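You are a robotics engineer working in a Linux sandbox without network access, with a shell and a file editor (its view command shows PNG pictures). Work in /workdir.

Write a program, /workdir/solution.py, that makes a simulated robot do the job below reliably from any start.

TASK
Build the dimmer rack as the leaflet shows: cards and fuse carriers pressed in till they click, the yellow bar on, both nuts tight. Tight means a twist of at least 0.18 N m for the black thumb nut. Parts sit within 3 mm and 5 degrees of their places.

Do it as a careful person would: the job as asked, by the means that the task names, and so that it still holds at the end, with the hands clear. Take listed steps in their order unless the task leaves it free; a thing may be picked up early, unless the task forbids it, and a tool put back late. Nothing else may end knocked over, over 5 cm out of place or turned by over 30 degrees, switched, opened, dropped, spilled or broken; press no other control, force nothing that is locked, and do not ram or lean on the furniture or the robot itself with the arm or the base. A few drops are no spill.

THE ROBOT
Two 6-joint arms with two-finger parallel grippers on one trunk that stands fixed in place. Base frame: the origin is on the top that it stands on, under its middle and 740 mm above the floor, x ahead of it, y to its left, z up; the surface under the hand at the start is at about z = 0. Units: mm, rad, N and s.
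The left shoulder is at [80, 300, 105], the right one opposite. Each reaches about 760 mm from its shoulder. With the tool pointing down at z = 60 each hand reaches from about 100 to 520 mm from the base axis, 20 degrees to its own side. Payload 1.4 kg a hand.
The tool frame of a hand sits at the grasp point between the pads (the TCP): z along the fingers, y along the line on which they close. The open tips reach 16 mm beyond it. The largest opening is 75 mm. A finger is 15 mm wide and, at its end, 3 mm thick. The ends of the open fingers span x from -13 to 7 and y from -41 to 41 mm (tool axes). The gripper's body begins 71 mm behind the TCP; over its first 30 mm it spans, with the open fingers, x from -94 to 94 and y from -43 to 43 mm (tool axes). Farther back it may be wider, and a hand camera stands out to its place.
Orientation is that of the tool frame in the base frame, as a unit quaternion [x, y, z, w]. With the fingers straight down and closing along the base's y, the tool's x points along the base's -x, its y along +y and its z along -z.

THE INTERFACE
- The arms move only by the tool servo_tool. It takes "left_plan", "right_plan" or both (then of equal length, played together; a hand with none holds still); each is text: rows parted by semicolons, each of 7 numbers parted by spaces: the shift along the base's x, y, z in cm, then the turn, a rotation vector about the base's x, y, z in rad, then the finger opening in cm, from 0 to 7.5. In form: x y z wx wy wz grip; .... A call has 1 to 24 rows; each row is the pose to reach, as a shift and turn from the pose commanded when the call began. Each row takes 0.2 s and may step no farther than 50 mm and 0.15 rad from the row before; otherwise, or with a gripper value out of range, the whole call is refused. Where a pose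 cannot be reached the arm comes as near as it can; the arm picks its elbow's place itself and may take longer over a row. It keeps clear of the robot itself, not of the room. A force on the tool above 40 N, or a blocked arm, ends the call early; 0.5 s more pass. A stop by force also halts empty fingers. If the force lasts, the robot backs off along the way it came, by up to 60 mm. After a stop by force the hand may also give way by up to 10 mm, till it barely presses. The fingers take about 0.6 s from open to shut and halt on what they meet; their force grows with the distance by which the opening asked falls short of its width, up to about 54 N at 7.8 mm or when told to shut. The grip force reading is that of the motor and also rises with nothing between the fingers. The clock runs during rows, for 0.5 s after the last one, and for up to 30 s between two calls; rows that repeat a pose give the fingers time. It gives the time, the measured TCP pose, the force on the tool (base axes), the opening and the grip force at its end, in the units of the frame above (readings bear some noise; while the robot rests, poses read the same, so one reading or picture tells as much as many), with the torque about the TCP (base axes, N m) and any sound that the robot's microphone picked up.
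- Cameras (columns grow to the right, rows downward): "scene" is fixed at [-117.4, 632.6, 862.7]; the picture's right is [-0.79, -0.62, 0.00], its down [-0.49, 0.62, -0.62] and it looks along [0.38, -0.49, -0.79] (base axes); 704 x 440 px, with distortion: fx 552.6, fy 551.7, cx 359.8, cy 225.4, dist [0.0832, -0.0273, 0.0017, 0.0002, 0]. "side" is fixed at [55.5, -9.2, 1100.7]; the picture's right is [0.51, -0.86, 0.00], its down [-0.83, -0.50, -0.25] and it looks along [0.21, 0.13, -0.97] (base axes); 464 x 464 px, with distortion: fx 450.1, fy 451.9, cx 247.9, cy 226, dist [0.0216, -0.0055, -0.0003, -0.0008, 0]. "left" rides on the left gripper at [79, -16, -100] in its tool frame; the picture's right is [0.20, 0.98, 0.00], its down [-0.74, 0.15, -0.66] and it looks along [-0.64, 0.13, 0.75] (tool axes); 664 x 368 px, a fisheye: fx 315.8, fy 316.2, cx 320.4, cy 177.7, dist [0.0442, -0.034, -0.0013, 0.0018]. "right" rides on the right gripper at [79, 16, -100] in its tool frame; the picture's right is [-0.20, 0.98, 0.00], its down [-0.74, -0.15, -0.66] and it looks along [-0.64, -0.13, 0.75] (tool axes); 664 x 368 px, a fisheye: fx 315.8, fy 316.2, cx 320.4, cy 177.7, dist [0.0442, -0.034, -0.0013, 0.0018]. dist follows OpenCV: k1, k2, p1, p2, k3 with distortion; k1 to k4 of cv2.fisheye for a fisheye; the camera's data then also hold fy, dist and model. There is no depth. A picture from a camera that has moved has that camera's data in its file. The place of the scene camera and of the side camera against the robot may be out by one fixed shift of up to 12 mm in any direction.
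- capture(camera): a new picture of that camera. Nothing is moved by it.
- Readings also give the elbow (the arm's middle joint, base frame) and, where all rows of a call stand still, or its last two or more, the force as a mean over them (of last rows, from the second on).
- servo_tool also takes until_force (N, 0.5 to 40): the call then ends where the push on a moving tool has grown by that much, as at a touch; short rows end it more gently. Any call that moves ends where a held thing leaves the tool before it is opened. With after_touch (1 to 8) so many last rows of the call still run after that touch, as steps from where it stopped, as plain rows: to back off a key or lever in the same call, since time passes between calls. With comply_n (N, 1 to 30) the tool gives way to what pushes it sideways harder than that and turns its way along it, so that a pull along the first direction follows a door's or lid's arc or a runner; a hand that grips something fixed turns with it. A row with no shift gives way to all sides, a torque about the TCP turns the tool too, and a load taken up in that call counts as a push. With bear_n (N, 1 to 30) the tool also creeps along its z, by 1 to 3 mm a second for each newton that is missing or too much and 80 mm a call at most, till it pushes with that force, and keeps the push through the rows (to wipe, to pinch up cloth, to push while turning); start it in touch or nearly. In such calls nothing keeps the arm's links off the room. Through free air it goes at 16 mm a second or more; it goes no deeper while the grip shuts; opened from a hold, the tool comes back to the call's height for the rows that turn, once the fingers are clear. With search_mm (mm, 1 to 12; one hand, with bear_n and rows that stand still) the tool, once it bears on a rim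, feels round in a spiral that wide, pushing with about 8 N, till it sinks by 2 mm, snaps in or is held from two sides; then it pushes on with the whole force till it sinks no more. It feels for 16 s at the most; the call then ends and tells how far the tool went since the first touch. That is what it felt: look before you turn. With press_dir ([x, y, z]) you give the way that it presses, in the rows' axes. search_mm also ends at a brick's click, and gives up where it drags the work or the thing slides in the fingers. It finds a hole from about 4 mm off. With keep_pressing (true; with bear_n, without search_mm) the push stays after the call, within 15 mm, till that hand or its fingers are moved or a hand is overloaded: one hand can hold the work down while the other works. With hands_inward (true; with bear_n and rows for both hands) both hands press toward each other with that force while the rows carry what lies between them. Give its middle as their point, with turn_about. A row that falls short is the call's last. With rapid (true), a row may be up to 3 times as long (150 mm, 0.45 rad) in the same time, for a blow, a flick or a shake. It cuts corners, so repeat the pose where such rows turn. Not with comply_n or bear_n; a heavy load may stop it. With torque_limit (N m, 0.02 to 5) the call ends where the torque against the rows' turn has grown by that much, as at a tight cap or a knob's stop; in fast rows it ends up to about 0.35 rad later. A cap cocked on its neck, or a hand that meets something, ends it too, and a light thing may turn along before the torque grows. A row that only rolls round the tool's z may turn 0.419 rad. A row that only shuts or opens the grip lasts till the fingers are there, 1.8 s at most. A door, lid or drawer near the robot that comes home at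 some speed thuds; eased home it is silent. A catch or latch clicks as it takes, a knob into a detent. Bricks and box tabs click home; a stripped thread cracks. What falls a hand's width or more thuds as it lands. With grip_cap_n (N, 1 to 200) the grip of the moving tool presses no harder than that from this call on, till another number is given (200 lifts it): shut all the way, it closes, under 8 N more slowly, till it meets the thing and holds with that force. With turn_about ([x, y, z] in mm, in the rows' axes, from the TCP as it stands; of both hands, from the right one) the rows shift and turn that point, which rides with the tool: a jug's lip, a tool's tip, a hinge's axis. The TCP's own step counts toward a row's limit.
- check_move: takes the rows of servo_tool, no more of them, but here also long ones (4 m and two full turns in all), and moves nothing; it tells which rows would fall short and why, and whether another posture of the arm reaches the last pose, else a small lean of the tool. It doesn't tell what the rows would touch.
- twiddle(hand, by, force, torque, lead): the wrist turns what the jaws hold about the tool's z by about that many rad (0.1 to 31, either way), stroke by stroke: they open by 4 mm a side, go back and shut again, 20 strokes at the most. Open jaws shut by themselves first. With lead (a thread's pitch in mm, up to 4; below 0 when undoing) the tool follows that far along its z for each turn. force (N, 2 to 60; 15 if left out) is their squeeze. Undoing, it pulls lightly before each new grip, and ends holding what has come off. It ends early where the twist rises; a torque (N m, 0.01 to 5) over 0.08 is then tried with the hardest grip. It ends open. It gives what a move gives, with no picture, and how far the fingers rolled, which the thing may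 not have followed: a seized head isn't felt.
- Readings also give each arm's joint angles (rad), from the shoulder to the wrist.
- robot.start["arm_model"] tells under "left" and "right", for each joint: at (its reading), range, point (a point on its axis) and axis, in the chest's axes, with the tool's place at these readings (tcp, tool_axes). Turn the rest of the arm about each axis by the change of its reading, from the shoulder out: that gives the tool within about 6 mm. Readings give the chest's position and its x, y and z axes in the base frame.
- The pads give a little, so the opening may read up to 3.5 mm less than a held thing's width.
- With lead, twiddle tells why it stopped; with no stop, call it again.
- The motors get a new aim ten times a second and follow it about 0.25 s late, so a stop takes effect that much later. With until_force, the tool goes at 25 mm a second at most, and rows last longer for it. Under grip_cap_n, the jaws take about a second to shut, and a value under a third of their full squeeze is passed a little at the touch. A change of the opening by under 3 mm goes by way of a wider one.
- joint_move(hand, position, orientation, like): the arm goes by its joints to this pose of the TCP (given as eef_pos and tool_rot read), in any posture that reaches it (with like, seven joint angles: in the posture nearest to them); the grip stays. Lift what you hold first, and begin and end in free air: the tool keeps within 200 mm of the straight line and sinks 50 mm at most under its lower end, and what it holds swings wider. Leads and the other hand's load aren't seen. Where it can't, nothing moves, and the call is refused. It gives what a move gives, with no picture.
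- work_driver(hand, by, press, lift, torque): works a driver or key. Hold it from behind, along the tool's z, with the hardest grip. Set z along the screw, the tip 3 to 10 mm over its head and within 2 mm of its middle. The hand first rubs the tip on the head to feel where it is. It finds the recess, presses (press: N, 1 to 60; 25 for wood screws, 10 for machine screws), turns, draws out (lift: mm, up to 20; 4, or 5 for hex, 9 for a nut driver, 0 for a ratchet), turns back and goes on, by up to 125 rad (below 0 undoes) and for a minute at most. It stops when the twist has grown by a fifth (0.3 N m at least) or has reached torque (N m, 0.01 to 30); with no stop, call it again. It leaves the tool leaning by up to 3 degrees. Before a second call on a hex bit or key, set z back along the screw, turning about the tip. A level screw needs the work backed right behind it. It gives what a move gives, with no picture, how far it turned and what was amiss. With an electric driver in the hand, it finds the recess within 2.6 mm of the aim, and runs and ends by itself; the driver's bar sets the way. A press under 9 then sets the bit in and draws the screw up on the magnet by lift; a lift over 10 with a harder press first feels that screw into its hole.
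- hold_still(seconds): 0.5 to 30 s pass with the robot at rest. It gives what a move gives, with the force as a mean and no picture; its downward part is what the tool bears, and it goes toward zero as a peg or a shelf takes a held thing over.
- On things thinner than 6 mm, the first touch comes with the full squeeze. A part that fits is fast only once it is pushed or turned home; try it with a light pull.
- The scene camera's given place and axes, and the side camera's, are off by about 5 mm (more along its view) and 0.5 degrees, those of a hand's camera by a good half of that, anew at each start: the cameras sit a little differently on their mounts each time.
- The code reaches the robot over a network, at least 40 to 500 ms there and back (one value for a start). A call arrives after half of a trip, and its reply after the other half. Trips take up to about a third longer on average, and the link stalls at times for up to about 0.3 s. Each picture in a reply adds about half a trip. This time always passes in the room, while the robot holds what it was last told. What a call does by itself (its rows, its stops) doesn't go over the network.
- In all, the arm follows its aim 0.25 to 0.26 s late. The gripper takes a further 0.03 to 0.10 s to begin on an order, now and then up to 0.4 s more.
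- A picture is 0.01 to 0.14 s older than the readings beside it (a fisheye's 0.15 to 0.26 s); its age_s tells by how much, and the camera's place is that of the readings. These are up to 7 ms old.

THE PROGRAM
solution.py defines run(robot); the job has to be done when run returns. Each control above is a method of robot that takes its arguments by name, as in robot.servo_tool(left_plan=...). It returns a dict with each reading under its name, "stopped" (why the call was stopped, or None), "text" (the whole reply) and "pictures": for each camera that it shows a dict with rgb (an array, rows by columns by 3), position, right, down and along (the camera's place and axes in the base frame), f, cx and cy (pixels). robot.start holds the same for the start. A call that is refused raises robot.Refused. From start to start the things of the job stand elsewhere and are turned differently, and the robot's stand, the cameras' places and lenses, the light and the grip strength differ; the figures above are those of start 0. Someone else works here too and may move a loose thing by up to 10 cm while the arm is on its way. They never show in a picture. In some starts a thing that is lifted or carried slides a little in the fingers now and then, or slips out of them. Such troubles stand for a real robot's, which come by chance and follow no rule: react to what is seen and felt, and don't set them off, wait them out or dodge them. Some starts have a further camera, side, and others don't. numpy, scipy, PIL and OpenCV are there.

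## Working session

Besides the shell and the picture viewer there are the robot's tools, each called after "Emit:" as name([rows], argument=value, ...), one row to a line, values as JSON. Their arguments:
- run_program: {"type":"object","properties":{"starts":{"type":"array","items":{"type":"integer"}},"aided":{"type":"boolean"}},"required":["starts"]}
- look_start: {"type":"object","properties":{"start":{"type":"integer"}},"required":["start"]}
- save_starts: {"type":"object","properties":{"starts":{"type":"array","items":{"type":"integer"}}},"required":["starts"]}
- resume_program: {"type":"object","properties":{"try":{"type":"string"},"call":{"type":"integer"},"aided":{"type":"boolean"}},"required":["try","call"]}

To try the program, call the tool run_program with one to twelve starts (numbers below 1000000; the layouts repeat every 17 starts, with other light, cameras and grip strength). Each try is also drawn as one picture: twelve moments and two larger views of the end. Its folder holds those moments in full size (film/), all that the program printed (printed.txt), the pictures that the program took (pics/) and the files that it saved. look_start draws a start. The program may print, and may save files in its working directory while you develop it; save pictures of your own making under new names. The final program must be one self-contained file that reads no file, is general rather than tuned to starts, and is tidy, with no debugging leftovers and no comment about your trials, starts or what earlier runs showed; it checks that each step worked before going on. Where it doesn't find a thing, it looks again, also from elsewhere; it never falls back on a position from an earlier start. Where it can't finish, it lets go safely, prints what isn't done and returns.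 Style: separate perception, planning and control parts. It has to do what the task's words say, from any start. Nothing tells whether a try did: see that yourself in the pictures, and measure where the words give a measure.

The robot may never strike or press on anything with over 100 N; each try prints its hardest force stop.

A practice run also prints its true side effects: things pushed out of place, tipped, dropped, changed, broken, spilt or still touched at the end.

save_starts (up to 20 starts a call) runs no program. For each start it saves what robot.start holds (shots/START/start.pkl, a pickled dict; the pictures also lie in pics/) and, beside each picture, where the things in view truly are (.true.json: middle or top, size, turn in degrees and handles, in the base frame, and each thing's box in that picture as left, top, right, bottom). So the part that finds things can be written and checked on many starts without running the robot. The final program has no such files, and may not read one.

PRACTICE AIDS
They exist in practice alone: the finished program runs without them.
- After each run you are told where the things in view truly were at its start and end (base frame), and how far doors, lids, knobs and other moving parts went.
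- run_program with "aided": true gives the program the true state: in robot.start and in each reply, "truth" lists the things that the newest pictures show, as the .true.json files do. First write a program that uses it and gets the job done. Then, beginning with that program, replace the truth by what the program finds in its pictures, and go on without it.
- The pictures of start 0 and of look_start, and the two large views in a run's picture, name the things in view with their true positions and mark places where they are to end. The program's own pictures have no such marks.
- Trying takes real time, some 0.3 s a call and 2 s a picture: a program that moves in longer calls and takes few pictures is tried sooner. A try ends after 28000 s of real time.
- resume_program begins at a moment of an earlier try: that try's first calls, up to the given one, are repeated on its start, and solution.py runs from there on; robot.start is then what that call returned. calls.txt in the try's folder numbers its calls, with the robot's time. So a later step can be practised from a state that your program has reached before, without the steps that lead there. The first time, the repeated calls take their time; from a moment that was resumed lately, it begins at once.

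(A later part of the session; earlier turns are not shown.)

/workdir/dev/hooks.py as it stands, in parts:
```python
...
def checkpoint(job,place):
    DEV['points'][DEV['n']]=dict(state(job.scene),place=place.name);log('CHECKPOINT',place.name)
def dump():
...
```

Emit:
run_program(starts=[0,1,2,3,4,5,6,7,8,9,10,11], aided=true)

```text
start 0: the program ran to its end; ended at 1689 s after 767 calls; force stops 0; side effects: rack nut2 is still touched; picture: runs/020_start0/film.png
truly, at the start (base frame, mm): locking bar middle [255.0, 367.0, 23.0], turned -90.0 degrees; power card middle [370.0, 364.0, 60.0], turned -90.0 degrees; triac card middle [365.0, 481.0, 20.0], turned 151.0 degrees; control card middle [348.0, -69.0, 36.0], turned -154.0 degrees; triac card middle [231.0, -231.0, 28.0], turned 7.0 degrees; triac card middle [414.0, 314.0, 43.0], turned 90.0 degrees; fuse carrier middle [179.0, 76.0, 20.0], turned 116.0 degrees; fuse carrier middle [158.0, -37.0, 20.0], turned 29.0 degrees; fuse carrier middle [232.0, -84.0, 16.0], turned 90.0 degrees; black thumb nut middle [252.0, -341.0, 8.0], turned -17.0 degrees; black thumb nut middle [470.0, 109.0, 16.0], turned 91.0 degrees; dimmer rack case middle [325.0, 115.0, 66.0], turned -90.0 degrees; rack kitting board middle [375.0, 115.0, 22.0], turned -90.0 degrees; leaflet middle [660.0, 159.0, 133.0], turned -96.0 degrees
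truly, at the end (base frame, mm): locking bar middle [306.0, 117.0, 108.0], turned 90.0 degrees; power card middle [350.0, 175.0, 72.0], turned -90.0 degrees; triac card middle [351.0, 86.0, 72.0], turned -90.0 degrees; control card middle [350.0, 116.0, 72.0], turned -90.0 degrees; triac card middle [350.0, 145.0, 72.0], turned -90.0 degrees; triac card middle [350.0, 55.0, 72.0], turned -90.0 degrees; fuse carrier middle [262.0, 115.0, 50.0], turned 87.0 degrees; fuse carrier middle [262.0, 165.0, 50.0], turned 108.0 degrees; fuse carrier middle [262.0, 65.0, 50.0], turned -55.0 degrees; black thumb nut middle [252.0, -341.0, 8.0], turned -17.0 degrees; black thumb nut middle [306.0, 220.0, 123.0], turned 179.0 degrees; dimmer rack case middle [324.0, 116.0, 66.0], turned -90.0 degrees; rack kitting board middle [375.0, 115.0, 22.0], turned -90.0 degrees; leaflet middle [660.0, 159.0, 133.0], turned -96.0 degrees
TIME UP
calls 767 views 206 cpu 123 real 3307

start 1: the program ran to its end; ended at 1650 s after 691 calls; force stops 0; side effects: rack nut2 is still touched; picture: runs/020_start1/film.png
truly, at the start (base frame, mm): locking bar middle [255.0, 67.0, 23.0], turned -90.0 degrees; power card middle [461.0, -130.0, 20.0], turned -157.0 degrees; triac card middle [306.0, 122.0, 52.0], turned 104.0 degrees; control card middle [441.0, -430.0, 58.0], turned 81.0 degrees; triac card middle [189.0, -405.0, 16.0], turned 29.0 degrees; triac card middle [210.0, -143.0, 30.0], turned -9.0 degrees; fuse carrier middle [209.0, -357.0, 8.0], turned 21.0 degrees; fuse carrier middle [288.0, -583.0, 20.0], turned 171.0 degrees; fuse carrier middle [211.0, -570.0, 20.0], turned 124.0 degrees; black thumb nut middle [270.0, -630.0, 8.0], turned 45.0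 degrees; black thumb nut middle [316.0, -487.0, 16.0], turned -99.0 degrees; scrap tray middle [245.0, 495.0, 13.0], turned -92.0 degrees; red thumb nut middle [375.0, 572.0, 83.0], turned -90.0 degrees; clamp bar middle [375.0, 670.0, 70.0], turned -90.0 degrees; burnt module middle [375.0, 670.0, 59.0], turned -90.0 degrees; heater controller block middle [375.0, 670.0, 43.0], turned -90.0 degrees
truly, at the end (base frame, mm): locking bar middle [305.0, -184.0, 108.0], turned -90.0 degrees; power card middle [349.0, -125.0, 72.0], turned -90.0 degrees; triac card middle [350.0, -155.0, 72.0], turned -90.0 degrees; control card middle [349.0, -185.0, 72.0], turned -90.0 degrees; triac card middle [349.0, -245.0, 72.0], turned -90.0 degrees; triac card middle [349.0, -215.0, 73.0], turned -90.0 degrees; fuse carrier middle [262.0, -235.0, 50.0], turned -158.0 degrees; fuse carrier middle [262.0, -185.0, 51.0], turned -119.0 degrees; fuse carrier middle [262.0, -135.0, 50.0], turned -143.0 degrees; black thumb nut middle [270.0, -630.0, 8.0], turned 45.0 degrees; black thumb nut middle [306.0, -81.0, 121.0], turned 28.0 degrees; dimmer rack case middle [324.0, -185.0, 66.0], turned -90.0 degrees; rack kitting board middle [374.0, -185.0, 22.0], turned -90.0 degrees; leaflet middle [656.0, -278.0, 133.0], turned -91.0 degrees; scrap tray middle [245.0, 495.0, 13.0], turned -92.0 degrees; red thumb nut middle [375.0, 572.0, 83.0], turned -90.0 degrees
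TIME UP
calls 691 views 186 cpu 91 real 3305

start 2: the program ran to its end; ended at 1623 s after 711 calls; force stops 0; side effects: none; picture: runs/020_start2/film.png
truly, at the start (base frame, mm): locking bar middle [255.0, 267.0, 23.0], turned -90.0 degrees; power card middle [216.0, 77.0, 31.0], turned -22.0 degrees; triac card middle [407.0, 346.0, 37.0], turned -85.0 degrees; control card middle [207.0, -129.0, 18.0], turned 16.0 degrees; triac card middle [472.0, -183.0, 20.0], turned -164.0 degrees; triac card middle [516.0, 230.0, 19.0], turned 129.0 degrees; fuse carrier middle [285.0, -377.0, 20.0], turned 73.0 degrees; fuse carrier middle [290.0, -426.0, 20.0], turned 15.0 degrees; fuse carrier middle [341.0, -385.0, 20.0], turned -118.0 degrees; black thumb nut middle [454.0, 105.0, 16.0], turned -25.0 degrees; black thumb nut middle [287.0, -139.0, 16.0], turned 27.0 degrees; dimmer rack case middle [325.0, 15.0, 66.0], turned -90.0 degrees; rack kitting board middle [375.0, 15.0, 22.0], turned -90.0 degrees; leaflet middle [668.0, 88.0, 133.0], turned -86.0 degrees; scrap tray middle [245.0, 695.0, 13.0], turned -92.0 degrees
truly, at the end (base frame, mm): locking bar middle [306.0, 15.0, 108.0], turned -90.0 degrees; power card middle [350.0, 75.0, 72.0], turned -90.0 degrees; triac card middle [350.0, 45.0, 73.0], turned -90.0 degrees; control card middle [350.0, 15.0, 72.0], turned -90.0 degrees; triac card middle [350.0, -15.0, 72.0], turned -90.0 degrees; triac card middle [516.0, 230.0, 19.0], turned 144.0 degrees; fuse carrier middle [262.0, 15.0, 50.0], turned 161.0 degrees; fuse carrier middle [262.0, -35.0, 50.0], turned 45.0 degrees; fuse carrier middle [262.0, 65.0, 50.0], turned -34.0 degrees; black thumb nut middle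 [307.0, 119.0, 121.0], turned -117.0 degrees; black thumb nut middle [306.0, -89.0, 121.0], turned -34.0 degrees
Not done: the triac card in slot 5
calls 711 views 187 cpu 110 real 3112

start 3: the program ran to its end; ended at 1361 s after 652 calls; force stops 0; side effects: none; picture: runs/020_start3/film.png
truly, at the start (base frame, mm): locking bar middle [255.0, 318.0, 23.0], turned -89.0 degrees; power card middle [198.0, 279.0, 24.0], turned 134.0 degrees; triac card middle [412.0, 428.0, 30.0], turned -90.0 degrees; control card middle [162.0, -250.0, 9.0], turned -178.0 degrees; triac card middle [456.0, -98.0, 38.0], turned -80.0 degrees; triac card middle [208.0, 182.0, 25.0], turned -31.0 degrees; fuse carrier middle [221.0, -346.0, 20.0], turned 154.0 degrees; fuse carrier middle [282.0, -173.0, 28.0], turned 132.0 degrees; fuse carrier middle [333.0, -256.0, 28.0], turned -136.0 degrees; black thumb nut middle [400.0, -275.0, 16.0], turned -163.0 degrees; black thumb nut middle [441.0, -9.0, 16.0], turned 58.0 degrees; dimmer rack case middle [325.0, 65.0, 66.0], turned -90.0 degrees; rack kitting board middle [375.0, 65.0, 22.0], turned -90.0 degrees; leaflet middle [656.0, 150.0, 133.0], turned -93.0 degrees
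truly, at the end (base frame, mm): locking bar middle [305.0, 66.0, 108.0], turned -90.0 degrees; power card middle [350.0, 125.0, 73.0], turned -91.0 degrees; triac card middle [350.0, 35.0, 72.0], turned -90.0 degrees; control card middle [350.0, 65.0, 73.0], turned -90.0 degrees; triac card middle [350.0, 5.0, 72.0], turned -90.0 degrees; triac card middle [350.0, 95.0, 72.0], turned -90.0 degrees; fuse carrier middle [262.0, 15.0, 50.0], turned -98.0 degrees; fuse carrier middle [262.0, 65.0, 50.0], turned 176.0 degrees; fuse carrier middle [263.0, 115.0, 50.0], turned -79.0 degrees; black thumb nut middle [306.0, -39.0, 121.0], turned -145.0 degrees; black thumb nut middle [307.0, 169.0, 121.0], turned 52.0 degrees
The rack is built.
calls 652 views 157 cpu 84 real 2829

start 4: the program ran to its end; ended at 908 s after 388 calls; force stops 0; side effects: rack fuse3 is still touched; picture: runs/020_start4/film.png
truly, at the start (base frame, mm): locking bar middle [255.0, 267.0, 23.0], turned -90.0 degrees; power card middle [143.0, 151.0, 12.0], turned 152.0 degrees; triac card middle [373.0, 364.0, 20.0], turned 145.0 degrees; control card middle [244.0, -359.0, 28.0], turned 42.0 degrees; triac card middle [320.0, -158.0, 39.0], turned -93.0 degrees; triac card middle [452.0, 337.0, 34.0], turned -1.0 degrees; fuse carrier middle [473.0, -68.0, 28.0], turned 173.0 degrees; fuse carrier middle [148.0, -286.0, 8.0], turned -113.0 degrees; fuse carrier middle [195.0, -214.0, 20.0], turned 90.0 degrees; black thumb nut middle [358.0, -299.0, 16.0], turned -55.0 degrees; black thumb nut middle [183.0, -59.0, 8.0], turned 43.0 degrees; dimmer rack case middle [325.0, 15.0, 66.0], turned -90.0 degrees; rack kitting board middle [375.0, 15.0, 22.0],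 turned -90.0 degrees; leaflet middle [652.0, -45.0, 133.0], turned -93.0 degrees; scrap tray middle [245.0, 695.0, 13.0], turned -92.0 degrees
truly, at the end (base frame, mm): locking bar middle [255.0, 267.0, 23.0], turned -90.0 degrees; power card middle [351.0, 75.0, 72.0], turned -90.0 degrees; triac card middle [351.0, 45.0, 72.0], turned -90.0 degrees; control card middle [351.0, 15.0, 72.0], turned -90.0 degrees; triac card middle [350.0, -45.0, 72.0], turned -90.0 degrees; triac card middle [350.0, -15.0, 72.0], turned -90.0 degrees; fuse carrier middle [440.0, -38.0, 16.0], turned -165.0 degrees; fuse carrier middle [148.0, -286.0, 8.0], turned -113.0 degrees; fuse carrier middle [239.0, 299.0, 432.0], turned 51.0 degrees; black thumb nut middle [358.0, -299.0, 16.0], turned -56.0 degrees; black thumb nut middle [183.0, -59.0, 8.0], turned 43.0 degrees
Not done: fuse carrier 1, fuse carrier 2, fuse carrier 3, the bar, nut 1, nut 2
calls 388 views 122 cpu 518 real 2056

start 5: the program ran to its end; ended at 1435 s after 619 calls; force stops 0; side effects: rack fuse3 is still touched; picture: runs/020_start5/film.png
truly, at the start (base frame, mm): locking bar middle [255.0, 367.0, 23.0], turned -90.0 degrees; power card middle [377.0, 400.0, 35.0], turned -99.0 degrees; triac card middle [344.0, 473.0, 20.0], turned -82.0 degrees; control card middle [419.0, -65.0, 44.0], turned -100.0 degrees; triac card middle [175.0, -78.0, 15.0], turned 46.0 degrees; triac card middle [370.0, 304.0, 60.0], turned -90.0 degrees; fuse carrier middle [214.0, 71.0, 20.0], turned -80.0 degrees; fuse carrier middle [195.0, -277.0, 20.0], turned -143.0 degrees; fuse carrier middle [352.0, -33.0, 16.0], turned -132.0 degrees; black thumb nut middle [437.0, -190.0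, 16.0], turned -26.0 degrees; black thumb nut middle [376.0, -214.0, 16.0], turned -10.0 degrees; dimmer rack case middle [325.0, 115.0, 66.0], turned -90.0 degrees; rack kitting board middle [375.0, 115.0, 22.0], turned -90.0 degrees; leaflet middle [661.0, 44.0, 133.0], turned -86.0 degrees
truly, at the end (base frame, mm): locking bar middle [255.0, 367.0, 23.0], turned -90.0 degrees; power card middle [350.0, 175.0, 72.0], turned -90.0 degrees; triac card middle [351.0, 55.0, 73.0], turned -90.0 degrees; control card middle [350.0, 115.0, 72.0], turned -90.0 degrees; triac card middle [351.0, 85.0, 72.0], turned -90.0 degrees; triac card middle [350.0, 145.0, 72.0], turned -90.0 degrees; fuse carrier middle [262.0, 165.0, 50.0], turned -43.0 degrees; fuse carrier middle [263.0, 115.0, 50.0], turned -57.0 degrees; fuse carrier middle [236.0, -300.0, 436.0], turned 16.0 degrees; black thumb nut middle [437.0, -190.0, 16.0], turned -26.0 degrees; black thumb nut middle [376.0, -214.0, 16.0], turned -10.0 degrees; dimmer rack case middle [325.0, 115.0, 66.0], turned -90.0 degrees
Not done: fuse carrier 3, the bar, nut 1, nut 2
calls 619 views 190 cpu 347 real 2869

start 6: the program ran to its end; ended at 1609 s after 725 calls; force stops 0; side effects: none; picture: runs/020_start6/film.png
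truly, at the start (base frame, mm): locking bar middle [255.0, 267.0, 23.0], turned -90.0 degrees; power card middle [512.0, 242.0, 22.0], turned 173.0 degrees; triac card middle [356.0, 319.0, 47.0], turned 117.0 degrees; control card middle [129.0, -75.0, 9.0], turned -122.0 degrees; triac card middle [274.0, -180.0, 58.0], turned -74.0 degrees; triac card middle [438.0, 342.0, 38.0], turned -153.0 degrees; fuse carrier middle [310.0, -260.0, 28.0], turned 104.0 degrees; fuse carrier middle [171.0, -239.0, 20.0], turned -4.0 degrees; fuse carrier middle [439.0, -124.0, 28.0], turned 177.0 degrees; black thumb nut middle [218.0, -242.0, 11.0], turned 179.0 degrees; black thumb nut middle [307.0, -372.0, 11.0], turned -168.0 degrees; dimmer rack case middle [325.0, 15.0, 66.0], turned -90.0 degrees; rack kitting board middle [375.0, 15.0, 22.0], turned -90.0 degrees; leaflet middle [654.0, 33.0, 133.0], turned -94.0 degrees; scrap tray middle [245.0, 695.0, 13.0], turned -92.0 degrees
truly, at the end (base frame, mm): locking bar middle [307.0, 16.0, 108.0], turned -90.0 degrees; power card middle [519.0, 241.0, 22.0], turned 167.0 degrees; triac card middle [350.0, -15.0, 72.0], turned -90.0 degrees; control card middle [350.0, 15.0, 72.0], turned -90.0 degrees; triac card middle [350.0, 45.0, 72.0], turned -90.0 degrees; triac card middle [350.0, -45.0, 72.0], turned -90.0 degrees; fuse carrier middle [262.0, 65.0, 50.0], turned 106.0 degrees; fuse carrier middle [262.0, 15.0, 50.0], turned 19.0 degrees; fuse carrier middle [262.0, -35.0, 50.0], turned -87.0 degrees; black thumb nut middle [306.0, -89.0, 121.0], turned 90.0 degrees; black thumb nut middle [307.0, 119.0, 121.0], turned 5.0 degrees
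Not done: the power card in slot 1
calls 725 views 191 cpu 124 real 3142

start 7: the program ran to its end; ended at 1552 s after 702 calls; force stops 0; side effects: none; picture: runs/020_start7/film.png
truly, at the start (base frame, mm): locking bar middle [255.0, 367.0, 23.0], turned -89.0 degrees; power card middle [224.0, 210.0, 25.0], turned -5.0 degrees; triac card middle [370.0, 424.0, 60.0], turned -90.0 degrees; control card middle [441.0, -203.0, 16.0], turned -93.0 degrees; triac card middle [173.0, -58.0, 15.0], turned -21.0 degrees; triac card middle [498.0, 114.0, 19.0], turned 91.0 degrees; fuse carrier middle [320.0, -171.0, 28.0], turned 17.0 degrees; fuse carrier middle [461.0, -75.0, 28.0], turned -77.0 degrees; fuse carrier middle [375.0, -250.0, 28.0], turned -112.0 degrees; black thumb nut middle [320.0, -229.0, 16.0], turned -55.0 degrees; black thumb nut middle [314.0, -47.0, 16.0], turned 68.0 degrees; dimmer rack case middle [325.0, 115.0, 66.0], turned -90.0 degrees; rack kitting board middle [375.0, 115.0, 22.0], turned -90.0 degrees; leaflet middle [641.0, 69.0, 133.0], turned -90.0 degrees
truly, at the end (base frame, mm): locking bar middle [306.0, 116.0, 108.0], turned 90.0 degrees; power card middle [350.0, 175.0, 72.0], turned -90.0 degrees; triac card middle [350.0, 145.0, 72.0], turned -90.0 degrees; control card middle [350.0, 115.0, 73.0], turned -90.0 degrees; triac card middle [350.0, 85.0, 73.0], turned -90.0 degrees; triac card middle [350.0, 55.0, 72.0], turned -90.0 degrees; fuse carrier middle [262.0, 115.0, 50.0], turned 22.0 degrees; fuse carrier middle [262.0, 65.0, 50.0], turned -50.0 degrees; fuse carrier middle [262.0, 165.0, 50.0], turned -59.0 degrees; black thumb nut middle [306.0, 11.0, 121.0], turned -16.0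 degrees; black thumb nut middle [307.0, 219.0, 121.0], turned 48.0 degrees; dimmer rack case middle [324.0, 115.0, 66.0], turned -90.0 degrees
The rack is built.
calls 702 views 174 cpu 99 real 3089

start 8: the program ran to its end; ended at 1635 s after 771 calls; force stops 0; side effects: none; picture: runs/020_start8/film.png
truly, at the start (base frame, mm): locking bar middle [205.0, 367.0, 23.0], turned -90.0 degrees; power card middle [385.0, 304.0, 58.0], turned 126.0 degrees; triac card middle [267.0, 493.0, 19.0], turned -65.0 degrees; control card middle [139.0, -147.0, 14.0], turned 6.0 degrees; triac card middle [447.0, 26.0, 16.0], turned 169.0 degrees; triac card middle [164.0, 449.0, 28.0], turned -10.0 degrees; fuse carrier middle [253.0, -298.0, 20.0], turned 83.0 degrees; fuse carrier middle [149.0, -46.0, 8.0], turned -96.0 degrees; fuse carrier middle [203.0, -136.0, 29.0], turned -148.0 degrees; black thumb nut middle [104.0, 12.0, 8.0], turned -100.0 degrees; black thumb nut middle [96.0, -45.0, 8.0], turned -146.0 degrees; dimmer rack case middle [275.0, 115.0, 66.0], turned -90.0 degrees; rack kitting board middle [325.0, 115.0, 22.0], turned -90.0 degrees; leaflet middle [625.0, 155.0, 133.0], turned -90.0 degrees
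truly, at the end (base frame, mm): locking bar middle [256.0, 115.0, 108.0], turned 90.0 degrees; power card middle [300.0, 175.0, 72.0], turned -90.0 degrees; triac card middle [300.0, 55.0, 72.0], turned -90.0 degrees; control card middle [300.0, 115.0, 73.0], turned -90.0 degrees; triac card middle [300.0, 145.0, 72.0], turned -90.0 degrees; triac card middle [300.0, 85.0, 72.0], turned -90.0 degrees; fuse carrier middle [212.0, 165.0, 50.0], turned 177.0 degrees; fuse carrier middle [212.0, 65.0, 50.0], turned -121.0 degrees; fuse carrier middle [212.0, 115.0, 50.0], turned -158.0 degrees; black thumb nut middle [256.0, 11.0, 121.0], turned -19.0 degrees; black thumb nut middle [256.0, 219.0, 121.0], turned 122.0 degrees; dimmer rack case middle [274.0, 115.0, 66.0], turned -90.0 degrees
The rack is built.
calls 771 views 197 cpu 121 real 3223

start 9: the program ran to its end; ended at 1155 s after 502 calls; force stops 0; side effects: none; picture: runs/020_start9/film.png
truly, at the start (base frame, mm): locking bar middle [255.0, 167.0, 23.0], turned -90.0 degrees; power card middle [127.0, 129.0, 12.0], turned -129.0 degrees; triac card middle [354.0, 228.0, 40.0], turned -165.0 degrees; control card middle [451.0, -331.0, 35.0], turned 15.0 degrees; triac card middle [228.0, -184.0, 35.0], turned 46.0 degrees; triac card middle [238.0, -37.0, 39.0], turned 3.0 degrees; fuse carrier middle [298.0, -332.0, 28.0], turned 89.0 degrees; fuse carrier middle [361.0, -428.0, 28.0], turned -138.0 degrees; fuse carrier middle [402.0, -264.0, 28.0], turned -166.0 degrees; black thumb nut middle [422.0, -410.0, 16.0], turned -120.0 degrees; black thumb nut middle [471.0, -139.0, 16.0], turned 24.0 degrees; dimmer rack case middle [325.0, -85.0, 66.0], turned -90.0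 degrees; rack kitting board middle [375.0, -85.0, 22.0], turned -90.0 degrees; leaflet middle [658.0, -115.0, 133.0], turned -85.0 degrees; scrap tray middle [245.0, 595.0, 13.0], turned -92.0 degrees; red thumb nut middle [375.0, 672.0, 83.0], turned -90.0 degrees
truly, at the end (base frame, mm): locking bar middle [306.0, -85.0, 108.0], turned -90.0 degrees; power card middle [350.0, -25.0, 73.0], turned -90.0 degrees; triac card middle [354.0, 228.0, 40.0], turned -165.0 degrees; control card middle [454.0, -329.0, 34.0], turned 12.0 degrees; triac card middle [225.0, -194.0, 33.0], turned 43.0 degrees; triac card middle [163.0, 213.0, 12.0], turned -166.0 degrees; fuse carrier middle [262.0, -85.0, 50.0], turned -129.0 degrees; fuse carrier middle [263.0, -35.0, 50.0], turned -34.0 degrees; fuse carrier middle [262.0, -135.0, 50.0], turned -116.0 degrees; black thumb nut middle [307.0, 19.0, 121.0], turned -108.0 degrees; black thumb nut middle [306.0, -189.0, 121.0], turned 43.0 degrees
Not done: the control card in slot 3, the triac card in slot 2, the triac card in slot 4, the triac card in slot 5
calls 502 views 110 cpu 147 real 2288

start 10: the program ran to its end; ended at 1717 s after 809 calls; force stops 0; side effects: rack nut2 is still touched; picture: runs/020_start10/film.png
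truly, at the start (base frame, mm): locking bar middle [258.0, 268.0, 23.0], turned -88.0 degrees; power card middle [210.0, 183.0, 19.0], turned 12.0 degrees; triac card middle [446.0, 421.0, 17.0], turned -127.0 degrees; control card middle [197.0, -286.0, 25.0], turned -1.0 degrees; triac card middle [192.0, -110.0, 20.0], turned 63.0 degrees; triac card middle [497.0, 113.0, 20.0], turned 7.0 degrees; fuse carrier middle [228.0, -407.0, 20.0], turned 110.0 degrees; fuse carrier middle [447.0, -172.0, 28.0], turned 128.0 degrees; black thumb nut middle [172.0, 17.0, 8.0], turned 145.0 degrees; black thumb nut middle [299.0, -228.0, 16.0], turned 110.0 degrees; dimmer rack case middle [325.0, 15.0, 66.0], turned -90.0 degrees; rack kitting board middle [375.0, 15.0, 22.0], turned -90.0 degrees; leaflet middle [644.0, 29.0, 133.0], turned -90.0 degrees; scrap tray middle [245.0, 695.0, 13.0], turned -92.0 degrees
truly, at the end (base frame, mm): locking bar middle [306.0, 16.0, 108.0], turned -90.0 degrees; power card middle [350.0, 75.0, 72.0], turned -90.0 degrees; triac card middle [350.0, 45.0, 72.0], turned -90.0 degrees; control card middle [350.0, 15.0, 72.0], turned -90.0 degrees; triac card middle [350.0, -45.0, 72.0], turned -90.0 degrees; triac card middle [350.0, -15.0, 73.0], turned -90.0 degrees; fuse carrier middle [262.0, 65.0, 50.0], turned -123.0 degrees; fuse carrier middle [262.0, -35.0, 50.0], turned 169.0 degrees; fuse carrier middle [262.0, 15.0, 50.0], turned -176.0 degrees; black thumb nut middle [306.0, 119.0, 121.0], turned -159.0 degrees; black thumb nut middle [306.0, -89.0, 121.0], turned 167.0 degrees; dimmer rack case middle [324.0, 15.0, 66.0], turned -90.0 degrees; rack kitting board middle [375.0, 15.0, 22.0], turned -90.0 degrees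; leaflet middle [644.0, 29.0, 133.0], turned -90.0 degrees
TIME UP
calls 809 views 202 cpu 142 real 3305

start 11: the program ran to its end; ended at 1800 s after 826 calls; force stops 1, the hardest at 40 N; side effects: none; picture: runs/020_start11/film.png
truly, at the start (base frame, mm): locking bar middle [255.0, 67.0, 23.0], turned -90.0 degrees; power card middle [141.0, 141.0, 12.0], turned 111.0 degrees; triac card middle [226.0, -28.0, 25.0], turned -11.0 degrees; control card middle [146.0, -242.0, 9.0], turned -156.0 degrees; triac card middle [504.0, -360.0, 20.0], turned -22.0 degrees; triac card middle [370.0, 4.0, 60.0], turned -90.0 degrees; fuse carrier middle [274.0, -621.0, 20.0], turned 110.0 degrees; fuse carrier middle [285.0, -340.0, 28.0], turned -126.0 degrees; fuse carrier middle [176.0, -358.0, 20.0], turned -104.0 degrees; black thumb nut middle [468.0, -454.0, 16.0], turned 82.0 degrees; black thumb nut middle [350.0, -360.0, 16.0], turned -143.0 degrees; dimmer rack case middle [325.0, -185.0, 66.0], turned -90.0 degrees; rack kitting board middle [375.0, -185.0, 22.0], turned -90.0 degrees; scrap tray middle [245.0, 495.0, 13.0], turned -92.0 degrees; red thumb nut middle [375.0, 572.0, 83.0], turned -90.0 degrees; leaflet middle [668.0, -153.0, 133.0], turned -87.0 degrees
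truly, at the end (base frame, mm): locking bar middle [306.0, -185.0, 108.0], turned -90.0 degrees; power card middle [350.0, -125.0, 72.0], turned -90.0 degrees; triac card middle [350.0, -215.0, 72.0], turned -90.0 degrees; control card middle [146.0, -242.0, 9.0], turned -156.0 degrees; triac card middle [350.0, -245.0, 73.0], turned -90.0 degrees; triac card middle [350.0, -155.0, 73.0], turned -90.0 degrees; fuse carrier middle [262.0, -135.0, 50.0], turned -110.0 degrees; fuse carrier middle [262.0, -185.0, 50.0], turned 31.0 degrees; fuse carrier middle [262.0, -235.0, 50.0], turned -110.0 degrees; black thumb nut middle [306.0, -81.0, 121.0], turned -177.0 degrees; black thumb nut middle [306.0, -289.0, 121.0], turned -59.0 degrees; dimmer rack case middle [324.0, -185.0, 66.0], turned -90.0 degrees; rack kitting board middle [375.0, -185.0, 22.0], turned -90.0 degrees; leaflet middle [668.0, -153.0, 133.0], turned -87.0 degrees
TIME UP
calls 826 views 191 cpu 116 real 3304
```

```bash
cd /workdir; sed -n '200,215p' tmp/mon.txt; pkill -f 'seq 1 200'; for s in 0 1 2 3 4 5 6 7 8 9 10 11; do echo "== $s"; grep 'TROUBLE\|Traceback\|REFUSED' runs/020_start$s/dev.txt | cut -c1-130 | sed 's/^\[[0-9]* //; s/ v[0-9]* cpu[0-9]*\] TROUBLE//' | awk '{c=$1; $1=""; if($0==p){printf ",%s",c}else{printf "\n%s %s",$0,c}; p=$0}'; echo; done
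```

```text
 02:26:16 up  6:35,  0 users,  load average: 0.87, 1.15, 0.83
02:26:46
Mem:            3984        2148        1731          13         334        1836
USER       PID %CPU %MEM    VSZ   RSS TTY      STAT START   TIME COMMAND
 02:26:46 up  6:36,  0 users,  load average: 0.79, 1.10, 0.83
02:27:16
Mem:            3984        2155        1722          13         336        1829
USER       PID %CPU %MEM    VSZ   RSS TTY      STAT START   TIME COMMAND
== 0

 the control card has slipped out c59
 the triac card has slid in the fingers c184
 the triac card in slot 4 doesn't go in c305,c370
 the fuse carrier has slipped out c531
 the fingers didn't get the fuse carrier c549,c592
 the right arm was stopped on its way c616
== 1

 the triac card in slot 4 doesn't go in c282
 the fingers didn't get the fuse carrier c452
 the bar doesn't go in c559
== 2

 there is no way to get a triac card to its place c269,c276,c284,c290,c296,c302,c309,c316,c324,c332,c339,c345,c352
== 3

== 4

 the fingers didn't get the power card c110
 the triac card has slipped out c170
 the triac card isn't where it was c238
 the fuse carrier isn't where it was c316
 the fuse carrier has slipped out c342
 the fingers didn't get the fuse carrier c364
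== 5

 a fuse carrier is nowhere to be seen c93
 the control card has slid in the fingers c123
 there is no free way for the left arm c145,c145
 the power card has slid in the fingers c161
 the triac card in slot 4 doesn't go in c314,c380
 a fuse carrier is nowhere to be seen c553
 the fuse carrier doesn't sit in the hand as it did c605
 the fuse carrier has slid in the fingers c617
== 6

 there is no way to get a power card to its place c100,c106,c113,c119,c126,c134,c142,c148,c154,c160
 the fingers didn't get the triac card c179
 the triac card isn't where it was c270
 the fuse carrier has slid in the fingers c350,c355
 the fingers didn't get the nut c607
== 7

 the fuse carrier has slid in the fingers c417
== 8

 the fuse carrier isn't where it was c316,c403
 the fuse carrier has slid in the fingers c417,c442
 the fuse carrier isn't where it was c479
== 9

 the power card has slipped out c61
== 10

 a fuse carrier is nowhere to be seen c89
 the fingers didn't get the control card c110,c135
 the right hand can't reach that far c159,c177
 there is no free way for the left arm c241,c388
 the fuse carrier isn't where it was c532
== 11

 the fingers didn't get the control card c62
 the right arm was stopped on its way c70
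 the fingers didn't get the control card c90,c112,c132,c153,c176,c197,c270,c291
 the fingers didn't get the triac card c433
```

View /workdir/runs/020_start3/film.png

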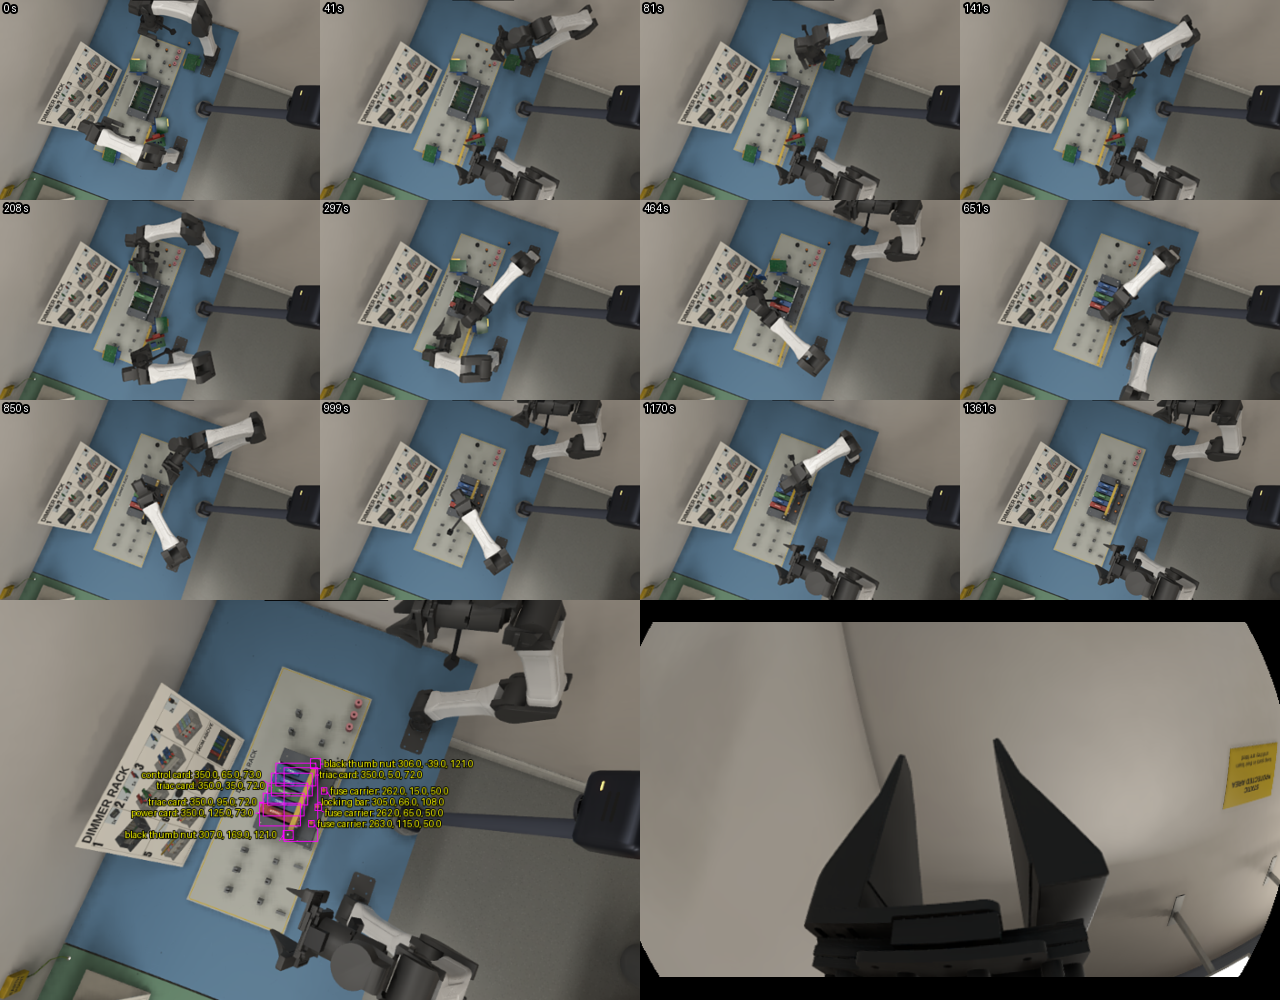

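```bash
cd /workdir; cat > dev/lg.sh <<'E'
#!/bin/bash
# lg.sh RUN FROM TO [pattern]
awk -v a=$2 -v b=$3 '{c=substr($2,2)+0; if($2 ~ /^c[0-9]/ && c>=a && c<=b) print}' /workdir/runs/$1/dev.txt | grep -v 'CHECKPOINT' | grep "${4:-.}" | sed -E 's/^\[[0-9]+ //; s/ cpu[0-9]+\] +/ /; s/np\.float(32|64)\(([-0-9.e]{1,5})[-0-9e]*\)/\2/g; s/([0-9]\.[0-9]{2})[0-9]+/\1/g; s/servo_tool //; s/(left|right)_plan.: //; s/  +/ /g; s/; the commanded pose is now the measured one//' | cut -c1-${W:-210}
E
chmod +x dev/lg.sh; dev/lg.sh 020_start3 480 700 'twist\|stroke\|screwed' | head -60
```

```text
c482 v144 stroke gap 24.5 angle 31 M [0.09 0.01 0.05] F [-0.3 -0.3 -0.1] False ('black', [307.0, 169.0, 126.0], 93.0, 0)
c486 v144 stroke gap 24.5 angle 31 M [-0.05 -0.01 0. ] F [0.8 0. 1.6] False ('black', [307.0, 169.0, 125.0], -83.0, 0)
c490 v144 stroke gap 24.4 angle 31 M [-0.02 0.01 0.01] F [-0.1 0.2 -1.4] False ('black', [307.0, 169.0, 125.0], 101.0, 0)
c494 v144 stroke gap 24.1 angle 31 M [ 0.01 0.26 -0.03] F [ 1.4 0.6 -0.3] False ('black', [307.0, 169.0, 124.0], -75.0, 0)
c498 v144 stroke gap 24.1 angle 31 M [0.02 0.1 0.05] F [0.7 0.2 1.2] False ('black', [307.0, 169.0, 124.0], 108.0, 0)
c502 v144 stroke gap 24.1 angle 31 M [0.06 0.08 0.01] F [0.2 0.5 0.3] False ('black', [307.0, 169.0, 123.0], -69.0, 0)
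c506 v144 stroke gap 24.1 angle 31 M [0.14 0.07 0.04] F [ 1.2 -0.5 1.2] False ('black', [307.0, 169.0, 123.0], 114.0, 0)
c510 v144 stroke gap 24.2 angle 31 M [0.17 0.23 0.03] F [ 0.8 -1. 2.6] False ('black', [307.0, 169.0, 122.0], -63.0, 0)
c514 v144 stroke gap 24.4 angle 31 M [ 0.08 0.11 -0.02] F [-0.1 0.1 3.1] False ('black', [307.0, 169.0, 122.0], 120.0, 0)
c518 v144 stroke gap 24.5 angle 31 M [-0.02 0.02 0.03] F [-0.3 -1.1 2.1] False ('black', [307.0, 169.0, 121.0], -56.0, 0)
c522 v144 stroke gap 24.5 angle 31 M [ 0.01 -0.06 0.03] F [-0.6 1.4 0.1] False ('black', [307.0, 169.0, 121.0], 127.0, 0)
c527 v144 stroke gap 24.4 angle 9 M [ 0.16 -0.06 -0.04] F [0.2 1.2 0.6] True ('black', [307.0, 169.0, 121.0], 78.0, 0)
c531 v144 twist 0.09 at 0.20 ('black', [307.0, 169.0, 121.0], 69.0, 0)
c532 v144 twist 0.25 at 0.39 ('black', [307.0, 169.0, 121.0], 59.0, 0)
c533 v144 twist 0.20 at 0.42 ('black', [307.0, 169.0, 121.0], 58.0, 0)
c534 v144 twist 0.25 at 0.50 ('black', [307.0, 169.0, 121.0], 54.0, 0)
c535 v144 twist 0.32 at 0.53 ('black', [307.0, 169.0, 121.0], 53.0, 0)
c536 v144 twist 0.40 at 0.55 ('black', [307.0, 169.0, 121.0], 52.0, 0)
c536 v144 stroke gap 23.9 angle 5 M [-0.35 -0.16 0.43] F [-0.22 -0.78 0.35] True ('black', [307.0, 169.0, 121.0], 52.0, 0)
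c541 v145 screwed True 1.04 -1.10 True ('black', [307.0, 169.0, 121.0], 52.0, 0)
c568 v155 strokes right 32 [-0.05 0.04 -1. ] ('black', [306.0, -39.0, 127.0], -112.0, 0)
c576 v156 stroke gap 24.2 angle 31 M [-0.01 -0.05 0.06] F [0. 1.4 0. ] False ('black', [306.0, -39.0, 126.0], 70.0, 0)
c580 v156 stroke gap 24.2 angle 31 M [ 0.1 -0.11 0.01] F [0.7 0.5 0.8] False ('black', [306.0, -39.0, 126.0], -108.0, 0)
c584 v156 stroke gap 24.5 angle 31 M [-0.04 0.04 0.01] F [1.6 2.3 2.9] False ('black', [306.0, -39.0, 125.0], 75.0, 0)
c588 v156 stroke gap 24.5 angle 31 M [-0.1 0.06 0. ] F [ 0.5 -0.2 -0.2] False ('black', [306.0, -39.0, 125.0], -100.0, 0)
c594 v156 stroke gap 24.5 angle 31 M [ 0.14 -0.1 -0.02] F [ 0.4 -1.3 1.2] False ('black', [306.0, -39.0, 124.0], 84.0, 0)
c599 v156 stroke gap 24.2 angle 31 M [-0.09 0.05 -0.02] F [1.5 1.3 0.7] False ('black', [306.0, -39.0, 124.0], -92.0, 0)
c603 v156 stroke gap 24.1 angle 31 M [0. 0.04 0.03] F [0.6 0.3 2.5] False ('black', [306.0, -39.0, 123.0], 91.0, 0)
c608 v156 stroke gap 24.1 angle 31 M [ 0.18 -0.13 -0.01] F [-0.2 0. 1. ] False ('black', [306.0, -39.0, 123.0], -87.0, 0)
c613 v156 stroke gap 24.1 angle 31 M [ 0.15 -0.21 0.07] F [-0.8 1.4 0.6] False ('black', [306.0, -39.0, 122.0], 97.0, 0)
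c617 v156 stroke gap 24.2 angle 31 M [0.04 0.11 0.05] F [ 0.3 -1.5 0.5] False ('black', [306.0, -39.0, 122.0], -82.0, 0)
c623 v156 stroke gap 24.2 angle 31 M [ 0.17 -0.24 0. ] F [-0.6 0.9 0.1] False ('black', [306.0, -39.0, 121.0], 100.0, 0)
c628 v156 stroke gap 24.4 angle 31 M [-0.13 0.22 0.03] F [2.1 0.9 3.4] False ('black', [306.0, -39.0, 121.0], -78.0, 0)
c634 v156 stroke gap 24.5 angle 8 M [ 0.01 0.28 -0.02] F [0.5 1.2 2. ] True ('black', [306.0, -39.0, 121.0], -123.0, 0)
c639 v156 twist 0.16 at 0.20 ('black', [306.0, -39.0, 121.0], -131.0, 0)
c640 v156 twist 0.20 at 0.32 ('black', [306.0, -39.0, 121.0], -137.0, 0)
c641 v156 twist 0.23 at 0.40 ('black', [306.0, -39.0, 121.0], -140.0, 0)
c642 v156 twist 0.28 at 0.45 ('black', [306.0, -39.0, 121.0], -141.0, 0)
c643 v156 twist 0.28 at 0.47 ('black', [306.0, -39.0, 121.0], -142.0, 0)
c644 v156 twist 0.24 at 0.48 ('black', [306.0, -39.0, 121.0], -142.0, 0)
c645 v156 twist 0.35 at 0.52 ('black', [306.0, -39.0, 121.0], -144.0, 0)
c646 v156 twist 0.33 at 0.54 ('black', [306.0, -39.0, 121.0], -145.0, 0)
c646 v156 stroke gap 23.8 angle 5 M [-0.19 -0.03 0.34] F [ 0.73 -0.2 0.14] True ('black', [306.0, -39.0, 121.0], -145.0, 0)
c651 v157 screwed True 1.61 -1.42 True ('black', [306.0, -39.0, 121.0], -145.0, 0)
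```

```bash
cd /workdir; W=200 dev/lg.sh 020_start9 0 260 'found\|route\|TROUBLE' | head -60
```

```text
c54 v18 found triac card [-147.3 -99.3 35.24] tilt 72 gain 2.41 share 0.87
c54 v18 found triac card [-136.99 48.68 39.58] tilt 40 gain 2.34 share 0.89
c54 v18 found bar [-120.15 252.21 23.55] tilt 1 gain 2.42 share 0.99
c54 v18 found power card [-248.12 214.52 13.11] tilt 88 gain 2.33 share 0.86
c54 v18 found triac card [-21.28 313.32 40.19] tilt 78 gain 2.39 share 0.85
c54 v18 found control card [ 75.84 -246.4 34.98] tilt 79 gain 2.22 share 0.90
c54 v18 found nut [ 47.41 -325.45 15.4 ] tilt 1 gain 2.17 share 0.95
c54 v18 found nut [ 96.12 -53.97 15.64] tilt 2 gain 1.80 share 0.92
c54 v18 found fuse carrier [ -14.22 -343.38 28.38] tilt 3 gain 1.39 share 0.86
c54 v18 found fuse carrier [ -77.08 -246.67 28.92] tilt 180 gain 1.41 share 0.84
c54 v18 found fuse carrier [ 27.16 -179.31 28.3 ] tilt 2 gain 1.31 share 0.81
c54 v18 route power card [-248.12 214.52 13.11] pick left pass the power card in slot 1 cost 3.1 w2@[-43. 10. 79.] z[ 0.3 -1. 0. ] x[-1. -0.3 0. ] w11@[10. 0. 90.] z[ 0.6 0. -0.8] x[-0.8 0. -0.6] [ 5.
c61 v19 TROUBLE the power card has slipped out
c68 v22 route power card [-259.55 216.88 13.43] pick left pass the power card in slot 1 cost 3.1 w2@[-43. 10. 79.] z[ 0.3 -1. 0. ] x[-1. -0.3 0. ] w11@[10. 0. 90.] z[ 0.6 0. -0.8] x[-0.8 0. -0.6] [ -3
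c75 v24 route power card [-259.29 219.26 49.77] held left pass the power card in slot 1 cost 2.2 w2@[-42. 10. 79.] z[ 0.3 -1. -0. ] x[-1. -0.3 -0. ] w11@[10. 0. 90.] z[ 0.6 0. -0.8] x[-0.8 0. -0.6] [-
c87 v27 route power card [ 36.31 87.05 261.31] held right fit the power card in slot 1 cost 0.2 w11@[10. -0. 90.] z[ 0.6 -0. -0.8] x[-0.8 -0. -0.6] False [-20.56 59.91 119.47]
c110 v35 route nut [ 47.41 -325.45 15.4 ] pick right lay nut 1 cost 3.7 w26@[ 0. 0. 10.] z[-0.1 0. -1. ] x[ 1. 0. -0.1] False [-247.8 9.85 19.91]
c121 v37 route nut [ 46.81 -324.01 50.69] held right lay nut 1 cost 3.4 w26@[0. 0. 8.] z[ 0.1 0.1 -1. ] x[-0.5 -0.9 -0.1] False [-225.28 20.39 17.93]
c129 v39 route fuse carrier [ 27.16 -179.31 28.3 ] pick right lay fuse carrier 1 cost 13.9 w16@[ 2. 0. 32.] z[-0.8 0. -0.6] x[ 0.6 0. -0.8] False [-246.97 -457.98 17.4 ]
c139 v41 route fuse carrier [ 25.27 -180.44 62.87] held right fit fuse carrier 3 cost 0.8 w16@[-1. -0. 33.] z[ 0.8 0.2 -0.6] x[-0.6 -0.2 -0.8] False [-116.2 -57.57 69.43]
c160 v47 route triac card [-136.99 48.68 39.58] pick left lay the triac card in slot 2 cost 5.2 w43@[10. -2. 89.] z[ 0. -0.9 -0.3] x[ 0. 0.3 -0.9] False [-266.47 194.89 21.51]
c169 v49 route triac card [-138.76 50.74 71.58] held left lay the triac card in slot 2 cost 5.4 w43@[11. -3. 89.] z[ 0. -0.9 -0.3] x[ 0. 0.3 -0.9] False [-254.26 288.67 20.51]
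c180 v51 route fuse carrier [ -14.22 -343.38 28.38] pick right fit fuse carrier 1 cost 1.0 w16@[ 1. 0. 33.] z[-0.3 0. -1. ] x[ 1. 0. -0.3] False [-112.8 47. 72.59]
c188 v53 route fuse carrier [ -14.87 -343.49 61.68] held right fit fuse carrier 1 cost 0.3 w16@[-1. 0. 33.] z[ 0.3 -0.1 -1. ] x[-0.8 0.5 -0.3] False [-112.6 45.71 72.57]
c211 v61 route fuse carrier [ -77.08 -246.67 28.92] pick right pass fuse carrier 2 cost 4.3 w7@[ 1. 0. 11.] z[-0.7 0. 0.7] x[ 0.7 -0. 0.7] w16@[ 1. 0. 33.] z[-0.3 0. -1. ] x[ 1. 0. -0.3] [ -6.32 -105.
c222 v63 route fuse carrier [ -77.63 -246.63 66.96] held right pass fuse carrier 2 cost 3.0 w7@[ 0. 0. 11.] z[ 0.2 -0.7 0.7] x[-0.2 0.7 0.7] w16@[ 1. 0. 33.] z[-0.3 0. -1. ] x[ 1. 0. -0.3] [-130.8 -61
c237 v66 route fuse carrier [-123.66 -47.23 215.84] held left fit fuse carrier 2 cost 0.3 w16@[-1. -1. 33.] z[-0.2 -0.2 -1. ] x[ 0.7 0.7 -0.3] False [-112.27 1.47 72.82]
c257 v72 route bar [-120.15 252.21 23.55] pick right fit the bar cost 0.8 w14@[0. 2. 8.] z[ 0. -0.5 -0.9] x[ 0. 0.9 -0.5] False [-68. -7. 119.62]
```

```bash
cd /workdir; W=200 dev/lg.sh 020_start2 0 290 'found\|route\|TROUBLE' | head -40;  W=200 dev/lg.sh 020_start6 0 110 'found\|route\|TROUBLE' | head -40
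```

```text
c48 v18 found control card [-168.39 -144.52 18.07] tilt 74 gain 2.42 share 0.90
c48 v18 found power card [-158.87 62.07 31.41] tilt 53 gain 2.33 share 0.90
c48 v18 found bar [-119.87 252.5 23.16] tilt 3 gain 2.37 share 0.98
c48 v18 found triac card [140.92 215.43 18.61] tilt 91 gain 2.29 share 0.87
c48 v18 found triac card [ 97.5 -197.94 19.8 ] tilt 87 gain 2.24 share 0.84
c48 v18 found triac card [ 32.06 331.21 37.16] tilt 78 gain 2.00 share 0.81
c48 v18 found nut [ -88.05 -154.29 15.13] tilt 1 gain 2.10 share 0.92
c48 v18 found nut [79.06 90.06 15.36] tilt 2 gain 1.68 share 0.93
c48 v18 found fuse carrier [ -90.05 -392.02 20.59] tilt 1 gain 1.49 share 0.86
c48 v18 found fuse carrier [ -85.46 -440.69 20.58] tilt 3 gain 1.35 share 0.86
c48 v18 found fuse carrier [ -34.15 -399.85 20.48] tilt 2 gain 1.30 share 0.85
c48 v18 route control card [-168.39 -144.52 18.07] pick left pass the control card in slot 3 cost 3.1 w2@[46. 10. 79.] z[-0.3 -1. 0. ] x[ 1. -0.3 0. ] w11@[10. 0. 90.] z[ 0.9 0. -0.5] x[-0.5 0. -0.9] 
c59 v20 route control card [-169.22 -143.45 50.56] held left pass the control card in slot 3 cost 2.3 w2@[45. 10. 79.] z[-0.3 -1. 0. ] x[ 1. -0.3 -0. ] w11@[10. 0. 90.] z[ 0.9 0. -0.5] x[-0.5 0. -0.9]
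c74 v23 route control card [-246.76 12.49 173.59] held right fit the control card in slot 3 cost 0.1 w11@[12. 0. 91.] z[ 0.9 -0. -0.5] x[-0.5 -0. -0.9] False [-21.2 0.37 117.42]
c108 v37 route power card [-158.87 62.07 31.41] pick left pass the power card in slot 1 cost 3.2 w2@[46. 10. 79.] z[-0.3 -1. 0. ] x[-1. 0.3 0. ] w11@[10. 0. 90.] z[ 0.9 0. -0.5] x[-0.5 0. -0.9] [-67.1
c121 v39 route power card [-163.49 66.16 64.7 ] held left pass the power card in slot 1 cost 2.3 w2@[46. 9. 79.] z[-0.2 -1. -0. ] x[-1. 0.2 0. ] w11@[10. 0. 90.] z[ 0.9 0. -0.5] x[-0.5 0. -0.9] [ -39.
c139 v44 route power card [ -45.52 -156.36 264.92] held right fit the power card in slot 1 cost 0.2 w11@[ 8. -1. 87.] z[ 0.9 -0. -0.5] x[-0.5 0. -0.9] False [-24.24 59.46 113.75]
c165 v54 route triac card [ 32.06 331.21 37.16] pick left pass the triac card in slot 2 cost 3.4 w2@[44. 10. 79.] z[ 0.3 -1. 0. ] x[-1. -0.3 0. ] w11@[10. 0. 90.] z[ 0.9 0. -0.5] x[-0.5 0. -0.9] [ 1.2
c176 v56 route triac card [ 32.34 331.75 71.11] held left pass the triac card in slot 2 cost 2.5 w2@[44. 8. 79.] z[ 0.3 -1. -0. ] x[-1. -0.3 -0. ] w11@[10. 0. 90.] z[ 0.9 0. -0.5] x[-0.5 0. -0.9] [ 0.
c193 v59 route triac card [ -22.17 -202.56 255.72] held right fit the triac card in slot 2 cost 0.2 w11@[11. -1. 92.] z[ 0.9 -0. -0.5] x[-0.5 -0. -0.9] False [-21.96 29.51 118.42]
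c217 v67 route triac card [ 97.5 -197.94 19.8 ] pick right pass the triac card in slot 4 cost 4.6 w2@[45. 10. 79.] z[ 0. -1. 0.] x[ 1. 0. -0.] w11@[ 2. 0. 90.] z[ 0.8 0. -0.6] x[-0.6 0. -0.8] [-136.2 
c229 v69 route triac card [ 95.38 -197.82 55.51] held right pass the triac card in slot 4 cost 3.2 w2@[42. 6. 79.] z[ 0. -1. 0.] x[1. 0. 0.] w11@[ 1. 0. 92.] z[ 0.6 0. -0.8] x[-0.8 0. -0.6] [-203.91 -
c244 v72 route triac card [-153.17 -60.69 180.24] held left fit the triac card in slot 4 cost 0.2 w11@[ 1. -0. 91.] z[ 0.6 -0. -0.8] x[-0.8 0. -0.6] False [-29.33 -29.96 120.34]
c269 v80 TROUBLE there is no way to get a triac card to its place
c276 v83 TROUBLE there is no way to get a triac card to its place
c284 v86 TROUBLE there is no way to get a triac card to its place
c290 v89 TROUBLE there is no way to get a triac card to its place
c53 v18 found triac card [-101.15 -195.17 58.45] tilt 5 gain 2.27 share 0.88
c53 v18 found control card [-245.98 -89.82 8.67] tilt 81 gain 2.37 share 0.82
c53 v18 found triac card [-18.6 304.37 46.92] tilt 43 gain 2.34 share 0.83
c53 v18 found bar [-120.05 252.15 23.83] tilt 0 gain 2.39 share 0.91
c53 v18 found power card [137.35 227.39 21.81] tilt 109 gain 2.20 share 0.84
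c53 v18 found triac card [ 63.18 327.07 38.43] tilt 53 gain 2.18 share 0.81
c53 v18 found nut [-157.13 -257.21 11.61] tilt 49 gain 1.72 share 0.82
c53 v18 found nut [ -68.09 -387.02 11.54] tilt 52 gain 1.71 share 0.86
c53 v18 found fuse carrier [-204.06 -254.16 20.13] tilt 1 gain 1.37 share 0.84
c53 v18 found fuse carrier [ -65.01 -274.65 28.78] tilt 3 gain 1.22 share 0.82
c53 v18 found fuse carrier [ 63.97 -139.11 28.78] tilt 1 gain 1.00 share 0.87
c53 v18 route control card [-245.98 -89.82 8.67] pick left pass the control card in slot 3 cost 3.1 w2@[44. 10. 79.] z[ 0.3 -1. 0. ] x[-1. -0.3 0. ] w11@[10. 0. 90.] z[ 0.8 0. -0.6] x[-0.6 0. -0.8] [ 
c66 v20 route control card [-245.39 -88.77 43.42] held left pass the control card in slot 3 cost 2.3 w2@[43. 9. 79.] z[ 0.3 -1. -0. ] x[-1. -0.3 0. ] w11@[ 2. 0. 90.] z[ 0.8 0. -0.6] x[-0.6 0. -0.8] [
c77 v23 route control card [ -21.21 -100.31 213.89] held right fit the control card in slot 3 cost 0.1 w11@[ 2. 0. 90.] z[ 0.8 -0. -0.6] x[-0.6 0. -0.8] False [-29.28 0.21 118.36]
c100 v31 TROUBLE there is no way to get a power card to its place
c106 v34 TROUBLE there is no way to get a power card to its place
```

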